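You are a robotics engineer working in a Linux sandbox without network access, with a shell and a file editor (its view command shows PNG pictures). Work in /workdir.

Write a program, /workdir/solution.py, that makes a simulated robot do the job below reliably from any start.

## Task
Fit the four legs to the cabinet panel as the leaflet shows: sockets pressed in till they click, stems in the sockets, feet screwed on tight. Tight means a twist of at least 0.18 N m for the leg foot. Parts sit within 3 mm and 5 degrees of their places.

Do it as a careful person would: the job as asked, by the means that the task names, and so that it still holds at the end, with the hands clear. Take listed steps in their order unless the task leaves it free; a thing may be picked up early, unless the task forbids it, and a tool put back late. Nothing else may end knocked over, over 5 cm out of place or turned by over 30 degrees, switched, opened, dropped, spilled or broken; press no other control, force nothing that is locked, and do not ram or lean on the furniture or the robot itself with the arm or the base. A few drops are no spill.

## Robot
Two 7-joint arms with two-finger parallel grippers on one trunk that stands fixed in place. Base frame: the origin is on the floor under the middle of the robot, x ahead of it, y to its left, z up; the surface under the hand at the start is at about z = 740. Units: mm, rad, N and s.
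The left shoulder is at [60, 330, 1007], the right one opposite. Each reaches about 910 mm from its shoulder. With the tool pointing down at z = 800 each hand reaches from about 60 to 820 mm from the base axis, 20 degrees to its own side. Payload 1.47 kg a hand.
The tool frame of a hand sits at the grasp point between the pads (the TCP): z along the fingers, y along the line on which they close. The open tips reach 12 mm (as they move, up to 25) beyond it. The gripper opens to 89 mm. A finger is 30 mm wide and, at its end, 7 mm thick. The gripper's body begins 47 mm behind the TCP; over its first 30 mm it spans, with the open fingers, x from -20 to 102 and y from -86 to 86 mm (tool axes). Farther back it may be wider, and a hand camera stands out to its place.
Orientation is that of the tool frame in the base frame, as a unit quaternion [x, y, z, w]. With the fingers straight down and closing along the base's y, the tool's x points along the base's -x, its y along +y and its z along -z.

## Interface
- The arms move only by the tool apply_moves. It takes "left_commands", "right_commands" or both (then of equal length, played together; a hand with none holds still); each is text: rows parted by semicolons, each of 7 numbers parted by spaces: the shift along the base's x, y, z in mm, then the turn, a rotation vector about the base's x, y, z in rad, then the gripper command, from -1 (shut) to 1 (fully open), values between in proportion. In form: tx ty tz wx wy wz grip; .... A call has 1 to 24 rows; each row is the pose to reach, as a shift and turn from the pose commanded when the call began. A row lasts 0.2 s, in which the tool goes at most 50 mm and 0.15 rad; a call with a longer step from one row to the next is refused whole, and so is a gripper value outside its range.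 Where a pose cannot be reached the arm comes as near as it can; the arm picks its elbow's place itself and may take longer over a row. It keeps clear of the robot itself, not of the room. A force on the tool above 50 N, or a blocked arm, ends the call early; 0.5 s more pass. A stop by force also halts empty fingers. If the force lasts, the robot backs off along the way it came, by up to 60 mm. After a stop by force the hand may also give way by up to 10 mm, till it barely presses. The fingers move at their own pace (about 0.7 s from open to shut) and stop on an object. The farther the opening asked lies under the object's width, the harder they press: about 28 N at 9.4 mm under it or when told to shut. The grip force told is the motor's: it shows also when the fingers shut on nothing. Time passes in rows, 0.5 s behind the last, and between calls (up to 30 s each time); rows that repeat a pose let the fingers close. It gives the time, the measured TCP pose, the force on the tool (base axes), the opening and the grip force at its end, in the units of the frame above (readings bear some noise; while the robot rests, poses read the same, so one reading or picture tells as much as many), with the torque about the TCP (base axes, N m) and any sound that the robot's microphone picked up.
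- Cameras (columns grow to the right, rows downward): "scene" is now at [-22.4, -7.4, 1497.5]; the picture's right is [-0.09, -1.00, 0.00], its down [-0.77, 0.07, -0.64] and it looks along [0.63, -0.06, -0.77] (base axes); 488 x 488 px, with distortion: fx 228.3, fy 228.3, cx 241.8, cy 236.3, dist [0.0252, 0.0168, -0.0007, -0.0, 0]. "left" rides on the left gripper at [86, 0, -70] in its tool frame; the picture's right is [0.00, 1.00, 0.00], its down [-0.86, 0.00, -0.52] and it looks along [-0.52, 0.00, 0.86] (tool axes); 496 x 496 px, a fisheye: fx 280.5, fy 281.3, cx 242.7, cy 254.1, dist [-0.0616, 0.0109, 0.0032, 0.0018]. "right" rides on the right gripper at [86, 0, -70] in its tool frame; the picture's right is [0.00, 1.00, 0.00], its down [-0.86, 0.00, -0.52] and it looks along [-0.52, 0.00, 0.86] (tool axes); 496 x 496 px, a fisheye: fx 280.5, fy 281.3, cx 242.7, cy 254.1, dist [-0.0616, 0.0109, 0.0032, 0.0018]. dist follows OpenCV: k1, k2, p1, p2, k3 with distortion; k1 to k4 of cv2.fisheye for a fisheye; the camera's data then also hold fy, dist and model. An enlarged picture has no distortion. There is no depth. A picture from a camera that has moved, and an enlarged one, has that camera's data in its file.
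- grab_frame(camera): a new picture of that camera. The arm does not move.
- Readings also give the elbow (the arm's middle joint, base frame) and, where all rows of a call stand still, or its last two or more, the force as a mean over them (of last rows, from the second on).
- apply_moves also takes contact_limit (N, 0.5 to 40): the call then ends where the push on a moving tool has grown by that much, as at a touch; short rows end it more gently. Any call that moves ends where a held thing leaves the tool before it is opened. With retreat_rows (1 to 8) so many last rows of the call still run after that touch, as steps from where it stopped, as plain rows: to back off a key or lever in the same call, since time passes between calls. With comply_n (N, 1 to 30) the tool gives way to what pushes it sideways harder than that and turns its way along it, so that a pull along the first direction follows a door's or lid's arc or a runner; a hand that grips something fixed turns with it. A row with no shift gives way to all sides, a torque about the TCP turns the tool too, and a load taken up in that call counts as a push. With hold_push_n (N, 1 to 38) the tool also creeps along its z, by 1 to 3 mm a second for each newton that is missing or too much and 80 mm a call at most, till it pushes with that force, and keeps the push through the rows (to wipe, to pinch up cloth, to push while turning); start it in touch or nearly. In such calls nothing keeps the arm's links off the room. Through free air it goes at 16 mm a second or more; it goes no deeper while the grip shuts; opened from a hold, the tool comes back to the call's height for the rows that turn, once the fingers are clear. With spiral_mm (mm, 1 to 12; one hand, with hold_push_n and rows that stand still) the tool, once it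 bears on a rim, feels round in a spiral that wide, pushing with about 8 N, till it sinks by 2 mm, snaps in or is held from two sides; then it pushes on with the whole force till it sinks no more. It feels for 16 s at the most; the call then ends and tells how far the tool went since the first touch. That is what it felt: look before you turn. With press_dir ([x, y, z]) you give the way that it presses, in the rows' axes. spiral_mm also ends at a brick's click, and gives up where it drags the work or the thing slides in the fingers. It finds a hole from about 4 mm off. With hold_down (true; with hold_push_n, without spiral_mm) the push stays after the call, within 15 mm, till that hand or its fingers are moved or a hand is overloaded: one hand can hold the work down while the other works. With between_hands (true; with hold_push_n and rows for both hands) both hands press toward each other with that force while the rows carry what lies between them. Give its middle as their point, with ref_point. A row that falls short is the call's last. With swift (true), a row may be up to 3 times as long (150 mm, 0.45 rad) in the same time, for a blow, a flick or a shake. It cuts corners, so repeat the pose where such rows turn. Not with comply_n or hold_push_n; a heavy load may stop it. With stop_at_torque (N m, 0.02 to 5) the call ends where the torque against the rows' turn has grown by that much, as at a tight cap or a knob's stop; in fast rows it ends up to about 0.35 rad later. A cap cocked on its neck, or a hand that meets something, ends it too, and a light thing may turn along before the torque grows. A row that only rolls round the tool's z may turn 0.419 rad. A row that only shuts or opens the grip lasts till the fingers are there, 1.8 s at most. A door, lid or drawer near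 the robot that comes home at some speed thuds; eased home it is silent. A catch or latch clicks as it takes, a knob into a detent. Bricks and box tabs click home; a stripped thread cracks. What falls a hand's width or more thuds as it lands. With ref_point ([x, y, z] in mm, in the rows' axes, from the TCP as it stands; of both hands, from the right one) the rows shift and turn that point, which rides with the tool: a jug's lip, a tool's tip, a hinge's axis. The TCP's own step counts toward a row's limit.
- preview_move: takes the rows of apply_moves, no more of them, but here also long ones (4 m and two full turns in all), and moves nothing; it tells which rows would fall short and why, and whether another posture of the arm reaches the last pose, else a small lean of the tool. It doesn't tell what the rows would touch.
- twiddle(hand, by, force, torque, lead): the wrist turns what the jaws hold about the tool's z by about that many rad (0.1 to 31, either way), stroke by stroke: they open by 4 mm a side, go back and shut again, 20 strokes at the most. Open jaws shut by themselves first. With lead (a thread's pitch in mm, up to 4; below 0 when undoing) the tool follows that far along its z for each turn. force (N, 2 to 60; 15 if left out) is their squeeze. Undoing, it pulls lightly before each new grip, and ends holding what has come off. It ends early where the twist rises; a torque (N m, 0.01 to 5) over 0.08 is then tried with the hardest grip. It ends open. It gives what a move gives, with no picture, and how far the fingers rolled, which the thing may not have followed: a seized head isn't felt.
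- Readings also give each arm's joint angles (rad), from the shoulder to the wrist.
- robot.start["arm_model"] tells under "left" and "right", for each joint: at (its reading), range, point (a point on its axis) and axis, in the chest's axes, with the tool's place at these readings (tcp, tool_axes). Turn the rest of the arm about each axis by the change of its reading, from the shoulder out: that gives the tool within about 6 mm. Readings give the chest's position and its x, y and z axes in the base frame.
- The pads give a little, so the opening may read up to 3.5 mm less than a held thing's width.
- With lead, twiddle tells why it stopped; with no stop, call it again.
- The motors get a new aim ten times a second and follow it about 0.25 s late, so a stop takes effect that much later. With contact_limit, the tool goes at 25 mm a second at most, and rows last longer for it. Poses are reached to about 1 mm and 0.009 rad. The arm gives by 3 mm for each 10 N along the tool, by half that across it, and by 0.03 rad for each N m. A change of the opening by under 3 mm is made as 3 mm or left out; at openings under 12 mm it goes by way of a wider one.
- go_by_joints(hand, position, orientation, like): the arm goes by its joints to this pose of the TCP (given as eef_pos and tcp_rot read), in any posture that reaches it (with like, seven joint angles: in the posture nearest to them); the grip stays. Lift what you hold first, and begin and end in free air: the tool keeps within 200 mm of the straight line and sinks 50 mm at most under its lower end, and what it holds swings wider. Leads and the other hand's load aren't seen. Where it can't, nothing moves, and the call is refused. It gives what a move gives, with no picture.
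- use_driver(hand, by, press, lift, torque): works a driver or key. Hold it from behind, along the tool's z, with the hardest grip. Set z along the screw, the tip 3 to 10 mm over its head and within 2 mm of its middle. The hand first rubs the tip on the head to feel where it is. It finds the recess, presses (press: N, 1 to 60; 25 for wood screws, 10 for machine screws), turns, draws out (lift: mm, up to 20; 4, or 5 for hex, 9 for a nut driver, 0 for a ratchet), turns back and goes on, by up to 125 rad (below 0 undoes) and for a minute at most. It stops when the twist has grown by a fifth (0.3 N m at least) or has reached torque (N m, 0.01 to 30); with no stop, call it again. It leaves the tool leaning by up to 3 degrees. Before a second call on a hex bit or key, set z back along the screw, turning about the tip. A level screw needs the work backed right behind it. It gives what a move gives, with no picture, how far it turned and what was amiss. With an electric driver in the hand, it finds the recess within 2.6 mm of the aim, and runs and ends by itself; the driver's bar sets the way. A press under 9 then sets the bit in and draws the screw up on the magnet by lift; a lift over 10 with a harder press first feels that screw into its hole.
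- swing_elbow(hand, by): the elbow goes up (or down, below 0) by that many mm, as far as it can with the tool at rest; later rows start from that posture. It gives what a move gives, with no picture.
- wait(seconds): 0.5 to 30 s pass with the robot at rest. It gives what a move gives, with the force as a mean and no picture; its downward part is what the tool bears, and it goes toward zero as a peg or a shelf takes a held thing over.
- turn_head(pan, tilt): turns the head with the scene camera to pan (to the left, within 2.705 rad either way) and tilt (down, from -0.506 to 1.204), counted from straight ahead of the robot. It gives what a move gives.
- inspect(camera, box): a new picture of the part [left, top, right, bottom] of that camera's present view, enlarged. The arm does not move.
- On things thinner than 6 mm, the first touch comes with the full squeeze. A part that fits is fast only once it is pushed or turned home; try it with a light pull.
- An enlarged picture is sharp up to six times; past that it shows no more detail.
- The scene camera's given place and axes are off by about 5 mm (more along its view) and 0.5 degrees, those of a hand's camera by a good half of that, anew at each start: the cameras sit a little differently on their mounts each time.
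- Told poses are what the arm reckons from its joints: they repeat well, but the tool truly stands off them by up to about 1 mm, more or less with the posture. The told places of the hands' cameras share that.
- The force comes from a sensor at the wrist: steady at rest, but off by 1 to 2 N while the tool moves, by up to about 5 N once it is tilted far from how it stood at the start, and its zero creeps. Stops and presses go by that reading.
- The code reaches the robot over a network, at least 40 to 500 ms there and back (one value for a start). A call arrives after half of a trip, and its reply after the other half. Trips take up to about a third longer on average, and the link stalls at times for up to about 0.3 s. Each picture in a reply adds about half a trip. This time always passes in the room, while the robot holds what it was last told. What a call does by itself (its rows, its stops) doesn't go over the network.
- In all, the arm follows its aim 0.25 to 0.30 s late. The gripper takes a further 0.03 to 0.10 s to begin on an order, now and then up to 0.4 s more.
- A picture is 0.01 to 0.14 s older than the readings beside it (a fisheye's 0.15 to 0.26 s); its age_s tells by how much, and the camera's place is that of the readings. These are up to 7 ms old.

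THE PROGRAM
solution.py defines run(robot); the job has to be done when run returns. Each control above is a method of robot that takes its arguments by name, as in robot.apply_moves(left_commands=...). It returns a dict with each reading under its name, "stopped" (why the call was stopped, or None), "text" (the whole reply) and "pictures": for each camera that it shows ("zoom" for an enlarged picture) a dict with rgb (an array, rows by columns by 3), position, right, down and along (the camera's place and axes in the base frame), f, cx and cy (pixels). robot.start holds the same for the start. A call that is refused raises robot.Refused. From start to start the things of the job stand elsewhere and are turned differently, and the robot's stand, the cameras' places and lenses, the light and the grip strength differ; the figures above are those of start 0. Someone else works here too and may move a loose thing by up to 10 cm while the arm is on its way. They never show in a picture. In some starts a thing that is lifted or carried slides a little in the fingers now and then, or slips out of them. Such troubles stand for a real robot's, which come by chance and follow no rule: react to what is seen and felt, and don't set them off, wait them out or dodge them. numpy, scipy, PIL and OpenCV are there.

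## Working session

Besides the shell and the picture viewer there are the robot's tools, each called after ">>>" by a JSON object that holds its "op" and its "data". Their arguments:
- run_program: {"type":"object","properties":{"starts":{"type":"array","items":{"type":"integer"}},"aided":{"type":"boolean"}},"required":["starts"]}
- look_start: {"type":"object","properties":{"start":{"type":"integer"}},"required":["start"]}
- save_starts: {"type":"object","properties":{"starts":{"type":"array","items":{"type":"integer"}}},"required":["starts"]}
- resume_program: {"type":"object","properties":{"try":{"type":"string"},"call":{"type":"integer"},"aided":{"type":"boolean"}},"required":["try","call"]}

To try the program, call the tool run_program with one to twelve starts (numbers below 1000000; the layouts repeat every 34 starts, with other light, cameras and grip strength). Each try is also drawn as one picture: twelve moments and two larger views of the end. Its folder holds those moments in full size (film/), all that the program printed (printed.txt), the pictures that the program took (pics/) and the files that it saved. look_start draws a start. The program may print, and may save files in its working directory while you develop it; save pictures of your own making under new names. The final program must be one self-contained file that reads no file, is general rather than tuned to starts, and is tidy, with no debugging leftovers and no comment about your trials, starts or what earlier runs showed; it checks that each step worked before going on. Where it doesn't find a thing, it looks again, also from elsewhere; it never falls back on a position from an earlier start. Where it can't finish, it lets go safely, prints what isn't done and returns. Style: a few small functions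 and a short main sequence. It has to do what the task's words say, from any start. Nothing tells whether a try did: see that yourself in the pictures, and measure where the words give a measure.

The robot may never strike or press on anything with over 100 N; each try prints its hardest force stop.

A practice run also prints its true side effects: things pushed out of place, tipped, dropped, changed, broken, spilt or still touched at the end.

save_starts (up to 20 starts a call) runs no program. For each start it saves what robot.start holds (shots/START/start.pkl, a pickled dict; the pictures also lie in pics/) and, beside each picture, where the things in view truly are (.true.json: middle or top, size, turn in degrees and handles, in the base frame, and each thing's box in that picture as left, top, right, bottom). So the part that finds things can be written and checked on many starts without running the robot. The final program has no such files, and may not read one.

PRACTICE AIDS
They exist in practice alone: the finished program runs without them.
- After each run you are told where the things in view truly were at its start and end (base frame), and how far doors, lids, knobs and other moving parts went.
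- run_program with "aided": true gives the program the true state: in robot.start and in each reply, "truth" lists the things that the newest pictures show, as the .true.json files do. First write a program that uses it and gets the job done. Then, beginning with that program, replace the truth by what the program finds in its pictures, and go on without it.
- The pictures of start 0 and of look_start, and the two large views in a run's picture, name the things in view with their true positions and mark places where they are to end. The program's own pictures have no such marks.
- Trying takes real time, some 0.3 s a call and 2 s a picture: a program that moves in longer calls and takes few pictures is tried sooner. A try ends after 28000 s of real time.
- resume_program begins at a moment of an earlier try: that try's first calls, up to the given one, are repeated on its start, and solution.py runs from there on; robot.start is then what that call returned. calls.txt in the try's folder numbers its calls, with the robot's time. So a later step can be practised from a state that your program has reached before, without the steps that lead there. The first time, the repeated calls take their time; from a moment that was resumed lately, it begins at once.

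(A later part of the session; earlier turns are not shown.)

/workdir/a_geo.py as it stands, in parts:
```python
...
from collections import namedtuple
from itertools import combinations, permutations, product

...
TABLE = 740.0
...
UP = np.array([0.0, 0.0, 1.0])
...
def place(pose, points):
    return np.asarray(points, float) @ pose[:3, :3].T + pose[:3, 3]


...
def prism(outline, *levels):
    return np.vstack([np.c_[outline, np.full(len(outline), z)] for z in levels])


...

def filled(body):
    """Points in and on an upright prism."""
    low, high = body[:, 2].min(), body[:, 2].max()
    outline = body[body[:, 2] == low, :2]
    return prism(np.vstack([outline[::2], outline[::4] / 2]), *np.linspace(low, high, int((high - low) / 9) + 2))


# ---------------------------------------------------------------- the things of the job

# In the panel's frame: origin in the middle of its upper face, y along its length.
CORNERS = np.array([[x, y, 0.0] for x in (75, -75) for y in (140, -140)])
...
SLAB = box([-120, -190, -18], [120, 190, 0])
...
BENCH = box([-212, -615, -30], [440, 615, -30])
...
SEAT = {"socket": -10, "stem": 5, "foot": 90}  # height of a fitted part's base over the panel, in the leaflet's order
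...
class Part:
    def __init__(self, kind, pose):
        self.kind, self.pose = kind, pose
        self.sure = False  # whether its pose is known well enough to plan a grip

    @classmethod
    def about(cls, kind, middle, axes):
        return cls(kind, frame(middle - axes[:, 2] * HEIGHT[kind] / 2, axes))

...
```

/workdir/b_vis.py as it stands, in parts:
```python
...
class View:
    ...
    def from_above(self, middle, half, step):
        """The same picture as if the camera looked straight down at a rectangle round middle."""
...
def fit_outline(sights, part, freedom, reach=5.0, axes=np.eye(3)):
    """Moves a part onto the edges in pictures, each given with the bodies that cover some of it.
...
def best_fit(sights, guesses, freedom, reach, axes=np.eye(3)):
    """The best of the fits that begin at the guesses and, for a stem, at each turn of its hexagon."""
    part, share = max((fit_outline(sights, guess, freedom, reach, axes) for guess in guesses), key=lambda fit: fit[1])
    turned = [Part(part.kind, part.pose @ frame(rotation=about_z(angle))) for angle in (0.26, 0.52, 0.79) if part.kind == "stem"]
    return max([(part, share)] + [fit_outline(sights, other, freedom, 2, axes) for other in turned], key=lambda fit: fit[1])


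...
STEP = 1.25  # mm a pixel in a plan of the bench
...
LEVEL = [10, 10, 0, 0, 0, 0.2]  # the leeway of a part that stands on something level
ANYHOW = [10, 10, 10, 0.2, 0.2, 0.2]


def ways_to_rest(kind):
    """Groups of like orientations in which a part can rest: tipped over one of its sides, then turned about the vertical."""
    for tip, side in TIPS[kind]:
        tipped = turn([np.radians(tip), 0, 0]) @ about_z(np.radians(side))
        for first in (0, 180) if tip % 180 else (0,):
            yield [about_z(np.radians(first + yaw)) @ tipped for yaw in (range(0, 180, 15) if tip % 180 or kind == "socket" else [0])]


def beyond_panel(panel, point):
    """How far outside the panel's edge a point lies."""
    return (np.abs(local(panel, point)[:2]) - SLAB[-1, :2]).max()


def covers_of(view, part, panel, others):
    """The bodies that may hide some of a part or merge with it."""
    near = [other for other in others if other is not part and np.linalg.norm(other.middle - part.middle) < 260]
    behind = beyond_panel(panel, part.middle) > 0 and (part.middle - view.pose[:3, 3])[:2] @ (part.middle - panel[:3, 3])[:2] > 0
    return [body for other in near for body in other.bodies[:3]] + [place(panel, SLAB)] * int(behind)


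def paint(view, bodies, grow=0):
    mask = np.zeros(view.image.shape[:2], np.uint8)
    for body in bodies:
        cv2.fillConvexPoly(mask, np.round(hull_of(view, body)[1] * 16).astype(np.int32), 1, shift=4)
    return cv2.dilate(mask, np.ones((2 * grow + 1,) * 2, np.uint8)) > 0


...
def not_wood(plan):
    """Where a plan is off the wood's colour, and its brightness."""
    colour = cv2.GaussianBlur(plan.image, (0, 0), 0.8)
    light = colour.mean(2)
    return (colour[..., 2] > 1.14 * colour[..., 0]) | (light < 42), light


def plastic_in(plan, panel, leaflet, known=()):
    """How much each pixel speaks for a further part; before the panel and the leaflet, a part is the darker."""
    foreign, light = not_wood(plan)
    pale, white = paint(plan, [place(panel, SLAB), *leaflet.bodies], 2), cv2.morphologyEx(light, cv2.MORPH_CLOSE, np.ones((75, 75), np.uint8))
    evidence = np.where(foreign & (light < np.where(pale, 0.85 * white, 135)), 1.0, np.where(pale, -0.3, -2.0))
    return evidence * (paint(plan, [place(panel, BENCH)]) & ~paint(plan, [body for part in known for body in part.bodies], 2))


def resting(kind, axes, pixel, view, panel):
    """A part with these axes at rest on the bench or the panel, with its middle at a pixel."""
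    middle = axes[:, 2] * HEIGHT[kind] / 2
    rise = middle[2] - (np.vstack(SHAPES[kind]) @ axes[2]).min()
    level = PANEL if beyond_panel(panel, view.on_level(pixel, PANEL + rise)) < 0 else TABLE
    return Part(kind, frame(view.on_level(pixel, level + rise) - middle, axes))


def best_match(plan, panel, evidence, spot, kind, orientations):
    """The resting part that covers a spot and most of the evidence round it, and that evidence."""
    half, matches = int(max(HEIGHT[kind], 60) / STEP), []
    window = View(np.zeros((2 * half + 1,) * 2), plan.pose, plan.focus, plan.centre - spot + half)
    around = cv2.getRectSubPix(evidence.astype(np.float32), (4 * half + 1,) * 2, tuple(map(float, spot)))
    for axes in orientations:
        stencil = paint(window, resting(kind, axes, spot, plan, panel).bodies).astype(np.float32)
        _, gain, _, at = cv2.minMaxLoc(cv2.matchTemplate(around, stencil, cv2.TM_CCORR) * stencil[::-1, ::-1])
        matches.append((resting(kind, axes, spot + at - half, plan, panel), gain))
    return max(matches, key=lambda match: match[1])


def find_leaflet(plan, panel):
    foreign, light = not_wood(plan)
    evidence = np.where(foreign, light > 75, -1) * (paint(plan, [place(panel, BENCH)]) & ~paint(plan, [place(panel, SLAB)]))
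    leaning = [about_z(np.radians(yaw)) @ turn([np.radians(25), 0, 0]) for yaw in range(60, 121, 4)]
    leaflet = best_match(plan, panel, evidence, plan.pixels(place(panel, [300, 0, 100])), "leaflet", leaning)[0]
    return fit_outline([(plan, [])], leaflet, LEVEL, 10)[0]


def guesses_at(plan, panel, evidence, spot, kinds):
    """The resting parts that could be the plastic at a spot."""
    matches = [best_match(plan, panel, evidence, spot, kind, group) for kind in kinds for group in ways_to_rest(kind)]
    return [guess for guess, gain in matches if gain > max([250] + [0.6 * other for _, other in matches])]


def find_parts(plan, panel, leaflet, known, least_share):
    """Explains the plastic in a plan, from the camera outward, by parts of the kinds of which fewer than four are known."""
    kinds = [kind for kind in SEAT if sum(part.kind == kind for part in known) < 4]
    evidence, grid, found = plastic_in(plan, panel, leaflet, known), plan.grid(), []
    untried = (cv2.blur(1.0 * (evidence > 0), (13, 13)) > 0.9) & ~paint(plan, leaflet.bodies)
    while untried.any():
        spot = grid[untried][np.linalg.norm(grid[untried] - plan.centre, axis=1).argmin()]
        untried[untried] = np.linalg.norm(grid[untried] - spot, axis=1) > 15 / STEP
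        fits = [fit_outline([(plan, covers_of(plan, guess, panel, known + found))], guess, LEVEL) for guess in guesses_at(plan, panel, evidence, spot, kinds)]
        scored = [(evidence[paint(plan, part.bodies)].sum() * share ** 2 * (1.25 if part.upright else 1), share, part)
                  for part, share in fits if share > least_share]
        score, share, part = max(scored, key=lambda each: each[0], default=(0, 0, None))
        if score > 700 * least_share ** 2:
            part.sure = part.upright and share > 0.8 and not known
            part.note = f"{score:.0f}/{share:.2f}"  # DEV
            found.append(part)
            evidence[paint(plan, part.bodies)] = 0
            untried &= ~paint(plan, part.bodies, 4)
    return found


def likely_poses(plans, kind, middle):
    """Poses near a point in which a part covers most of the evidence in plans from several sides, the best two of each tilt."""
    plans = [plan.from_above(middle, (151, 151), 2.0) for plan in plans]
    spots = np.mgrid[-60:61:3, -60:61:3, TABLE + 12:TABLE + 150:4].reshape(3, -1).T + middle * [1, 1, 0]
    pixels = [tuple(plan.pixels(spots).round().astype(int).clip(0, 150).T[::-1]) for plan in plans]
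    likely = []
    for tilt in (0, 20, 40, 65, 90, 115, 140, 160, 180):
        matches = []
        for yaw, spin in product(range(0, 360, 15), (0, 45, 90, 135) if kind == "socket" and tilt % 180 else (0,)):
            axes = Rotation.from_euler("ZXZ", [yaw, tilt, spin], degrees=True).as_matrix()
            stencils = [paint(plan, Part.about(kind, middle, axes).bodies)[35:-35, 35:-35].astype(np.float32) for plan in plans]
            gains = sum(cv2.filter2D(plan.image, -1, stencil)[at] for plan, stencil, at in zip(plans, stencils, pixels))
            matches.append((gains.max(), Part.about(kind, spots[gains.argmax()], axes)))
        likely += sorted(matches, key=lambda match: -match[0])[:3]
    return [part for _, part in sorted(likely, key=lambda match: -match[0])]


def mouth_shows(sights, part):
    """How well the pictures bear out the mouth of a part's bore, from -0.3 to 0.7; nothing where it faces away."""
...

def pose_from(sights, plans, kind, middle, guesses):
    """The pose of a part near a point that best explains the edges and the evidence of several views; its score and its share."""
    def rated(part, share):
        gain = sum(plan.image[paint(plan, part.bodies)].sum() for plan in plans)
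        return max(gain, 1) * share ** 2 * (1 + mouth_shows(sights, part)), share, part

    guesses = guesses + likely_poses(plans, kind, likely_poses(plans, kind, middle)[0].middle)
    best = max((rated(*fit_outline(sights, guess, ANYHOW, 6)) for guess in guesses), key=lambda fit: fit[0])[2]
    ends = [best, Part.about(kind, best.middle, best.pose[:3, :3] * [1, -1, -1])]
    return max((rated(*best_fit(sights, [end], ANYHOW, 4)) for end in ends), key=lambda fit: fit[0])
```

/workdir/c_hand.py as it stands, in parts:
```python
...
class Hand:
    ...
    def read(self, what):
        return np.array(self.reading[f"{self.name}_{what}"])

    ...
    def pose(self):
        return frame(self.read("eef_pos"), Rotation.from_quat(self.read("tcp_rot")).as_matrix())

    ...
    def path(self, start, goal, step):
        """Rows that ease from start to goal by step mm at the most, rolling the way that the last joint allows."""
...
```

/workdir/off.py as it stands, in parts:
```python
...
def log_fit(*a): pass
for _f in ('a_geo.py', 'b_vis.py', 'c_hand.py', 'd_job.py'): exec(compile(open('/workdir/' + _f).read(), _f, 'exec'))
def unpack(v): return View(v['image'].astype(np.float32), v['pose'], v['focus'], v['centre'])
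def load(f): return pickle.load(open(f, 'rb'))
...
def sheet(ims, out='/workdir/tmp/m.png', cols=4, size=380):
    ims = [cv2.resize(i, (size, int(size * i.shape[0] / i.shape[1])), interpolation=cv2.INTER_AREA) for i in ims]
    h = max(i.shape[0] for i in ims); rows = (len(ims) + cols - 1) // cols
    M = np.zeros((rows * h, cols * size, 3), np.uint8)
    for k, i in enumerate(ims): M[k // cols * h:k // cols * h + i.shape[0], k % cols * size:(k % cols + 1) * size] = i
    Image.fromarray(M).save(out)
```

```bash
cd /workdir && python3 - <<'EOF'
import re
def sub(f, old, new, count=1):
    s=open(f).read()
    assert s.count(old)>=1, (f, old[:60])
    open(f,'w').write(s.replace(old,new,count))
def between(f, start, end, new):
    s=open(f).read()
    i=s.index(start); j=s.index(end,i) if end else len(s)
    open(f,'w').write(s[:i]+new+s[j:])

# geometry
between('a_geo.py','def filled(body):','\n\n# ---------------------------------------------------------------- the things','''def filled(body):
    """Points in and on an upright prism."""
    low, high = body[:, 2].min(), body[:, 2].max()
    outline = body[body[:, 2] == low, :2]
    closed = np.vstack([outline, outline[:1]])
    along = np.r_[0, np.cumsum(np.linalg.norm(np.diff(closed, axis=0), axis=1))]
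    rim = np.transpose([np.interp(np.arange(0, along[-1], 5), along, each) for each in closed.T])
    return prism(np.vstack([rim, rim[::2] / 2]), *np.linspace(low, high, int((high - low) / 8) + 2))
''')
sub('a_geo.py','''        self.sure = False  # whether its pose is known well enough to plan a grip
''','')

# evidence
between('b_vis.py','def plastic_in(','def resting(','''def plastic_in(plan, panel, leaflet, known=()):
    """How much each pixel speaks for a further part; before the panel and the leaflet, a part is the darker."""
    foreign, light = not_wood(plan)
    pale = [paint(plan, [place(panel, SLAB)], 2), paint(plan, leaflet.bodies, 2)]
    white = cv2.morphologyEx(light, cv2.MORPH_CLOSE, np.ones((75, 75), np.uint8))
    plastic = foreign & (light < np.select(pale, [0.68 * white, 0.85 * white], 135))
    evidence = np.where(cv2.morphologyEx(plastic.astype(np.uint8), cv2.MORPH_OPEN, np.ones((5, 5), np.uint8)), 1, np.select(pale, [-1, -0.3], -2))
    return np.float32(evidence * (paint(plan, [place(panel, BENCH)]) & ~paint(plan, [body for part in known for body in part.bodies], 2)))


''')
sub('b_vis.py','cv2.getRectSubPix(evidence.astype(np.float32)','cv2.getRectSubPix(np.float32(evidence)')
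between('b_vis.py','def find_parts(','def likely_poses(','''def missing_kinds(known):
    return [kind for kind in SEAT if sum(part.kind == kind for part in known) < len(CORNERS)]


def find_parts(plan, panel, leaflet, known, least_share):
    """Explains the plastic in a plan, from the camera outward, by parts of the missing kinds; the most distinct come first."""
    evidence, grid, found = plastic_in(plan, panel, leaflet, known), plan.grid(), []
    untried = (cv2.blur(1.0 * (evidence > 0), (13, 13)) > 0.9) & ~paint(plan, leaflet.bodies)
    while untried.any():
        spot = grid[untried][np.linalg.norm(grid[untried] - plan.centre, axis=1).argmin()]
        untried[untried] = np.linalg.norm(grid[untried] - spot, axis=1) > 15 / STEP
        others = known + [each.part for each in found]
        fits = [fit_outline([(plan, covers_of(plan, guess, panel, others))], guess, LEVEL)
                for guess in guesses_at(plan, panel, evidence, spot, missing_kinds(known))]
        best = max((Find(evidence[paint(plan, part.bodies)].sum() * share ** 2 * (1.25 if part.upright else 1), share, part)
                    for part, share in fits if share > least_share), default=None)
        if best and best.score > 700 * least_share ** 2:
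            found.append(best)
            evidence[paint(plan, best.part.bodies)] = 0
            untried &= ~paint(plan, best.part.bodies, 4)
    return sorted(found, reverse=True)


''')
between('b_vis.py','def pose_from(',None,'''def pose_from(sights, plans, kind, middle, guesses):
    """The pose of a part near a point that best explains the edges and the evidence of several views."""
    def rated(part, share):
        gain = sum(plan.image[paint(plan, part.bodies)].sum() for plan in plans)
        return Find(max(gain, 1) * share ** 2 * (1 + mouth_shows(sights, part)), share, part)

    guesses = guesses + likely_poses(plans, kind, likely_poses(plans, kind, middle)[0].middle)
    best = max(rated(*fit_outline(sights, guess, ANYHOW, 6)) for guess in guesses).part
    middles = best.middle + np.outer((0, -8, 8), best.pose[:3, 2])
    return max(rated(*best_fit(sights, [Part.about(kind, each, best.pose[:3, :3] * flip) for each in middles], ANYHOW, 4)) for flip in (1, [1, -1, -1]))
''')
sub('b_vis.py','''ANYHOW = [10, 10, 10, 0.2, 0.2, 0.2]
''','''ANYHOW = [10, 10, 10, 0.2, 0.2, 0.2]


@dataclass(order=True)
class Find:
    """A part as pictures show it: how much speaks for it, and the share of its outline on edges."""
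    score: float
    share: float
    part: Part = field(compare=False)
''')
sub('b_vis.py','the best two of each tilt','the best three of each tilt')
sub('a_geo.py','from itertools import','from dataclasses import dataclass, field\nfrom itertools import')
EOF
cat > tmp/t9.py <<'EOF'
import sys; sys.path.insert(0,'/workdir')
from off import *
from multiprocessing import Pool
cv2.setNumThreads(1)
def one(f):
    d=load(f); plan=unpack(d['view']); t=time.process_time()
    leaf=find_leaflet(plan,d['panel'])
    fs=find_parts(plan,d['panel'],leaf,[],0.6); t1=time.process_time()
    sure=[x.part for x in fs if x.part.upright and x.share>0.8]
    f2=find_parts(plan,d['panel'],leaf,sure,0.35) if len(sure)<12 else []
    out=[f"{f[14:]} sure {len(sure)} doubt {len(f2)} {t1-t:.1f}s"]
    for x in [x for x in fs if x.part in sure]+f2:
        p=x.part
        tr=min([x for x in d['truth'] if 'leaflet' not in x['name']],key=lambda x:np.linalg.norm(p.middle-x['centre']))
        e=np.linalg.norm(p.middle-tr['centre'])
        if e>4 or p.kind not in tr['name'] or p not in sure: out.append(f"    {p.kind} {p.middle} {x.score:.0f}/{x.share:.2f} sure {p in sure} tilt {np.degrees(np.arccos(np.clip(p.pose[2,2],-1,1))):.0f} | {tr['name']} {tr['centre']} {tr['tilt']}")
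    return '\n'.join(out)
with Pool(2) as p: print('\n'.join(p.map(one,sorted(glob.glob('/workdir/runs/02[01]*/d001_survey.pkl')),1)))
EOF
python3 tmp/t9.py
```

```text
020_start1/d001_survey.pkl sure 12 doubt 0 7.6s
020_start10/d001_survey.pkl sure 12 doubt 0 7.1s
020_start11/d001_survey.pkl sure 12 doubt 0 7.5s
020_start16/d001_survey.pkl sure 12 doubt 0 7.2s
020_start5/d001_survey.pkl sure 12 doubt 0 8.1s
020_start9/d001_survey.pkl sure 12 doubt 0 6.3s
021_start0/d001_survey.pkl sure 11 doubt 1 6.7s
    stem [ 780.5 -232.6  790. ] 1693/0.74 sure False tilt 0 | leg stem [767.0, -230.0, 790.0] 0
021_start12/d001_survey.pkl sure 12 doubt 0 9.7s
    stem [ 774.3 -457.2  790. ] 3416/0.91 sure True tilt 0 | leg stem [770.0, -459.0, 790.0] 0
021_start13/d001_survey.pkl sure 12 doubt 0 7.5s
021_start14/d001_survey.pkl sure 12 doubt 0 13.0s
021_start15/d001_survey.pkl sure 12 doubt 0 7.4s
021_start17/d001_survey.pkl sure 12 doubt 0 6.4s
021_start2/d001_survey.pkl sure 12 doubt 0 8.8s
021_start3/d001_survey.pkl sure 12 doubt 0 7.9s
021_start4/d001_survey.pkl sure 12 doubt 0 6.4s
021_start6/d001_survey.pkl sure 11 doubt 1 6.5s
    socket [604.6 293.  757.5] 1625/0.85 sure False tilt 180 | leg socket [614.0, 296.0, 757.0] 0
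021_start7/d001_survey.pkl sure 12 doubt 0 6.8s
021_start8/d001_survey.pkl sure 11 doubt 1 7.1s
    socket [457.5 236.4 757.5] 1797/0.80 sure False tilt 0 | leg socket [454.0, 236.0, 758.0] 2
```

```bash
cd /workdir && cat > tmp/v7.py <<'EOF'
import sys; sys.path.insert(0,'/workdir')
from off import *
ims=[]; seen=set()
for f in sorted(glob.glob('/workdir/runs/021*/d*_examine_*')):
    d=load(f); panel=d['panel']; before=Part(d['kind'],d['before'])
    key=(f[:27],tuple((d['before'][:3,3]/25).round()))
    if key in seen or beyond_panel(panel,before.middle)>25: continue
    seen.add(key)
    leaflet=Part('leaflet',d['leaflet'])
    others=[Part(k,p) for k,p,s in d['loose'] if s]+[Part(k,p) for leg in d['legs'] for k,p in leg.items()]
    plan=unpack(d['plan'])
    a=plan.from_above(before.middle*[1,1,0]+UP*TABLE,(151,151),1).image
    plan.image=plastic_in(plan,panel,leaflet,others)
    b=plan.from_above(before.middle*[1,1,0]+UP*TABLE,(151,151),1).image
    ims+=[np.clip(a*1.1,0,255).astype(np.uint8),np.dstack([np.clip(b*80+170,0,255).astype(np.uint8)]*3)]
print(len(ims))
sheet(ims[:48],cols=8,size=240)
EOF
python3 tmp/v7.py
```

```text
74
```

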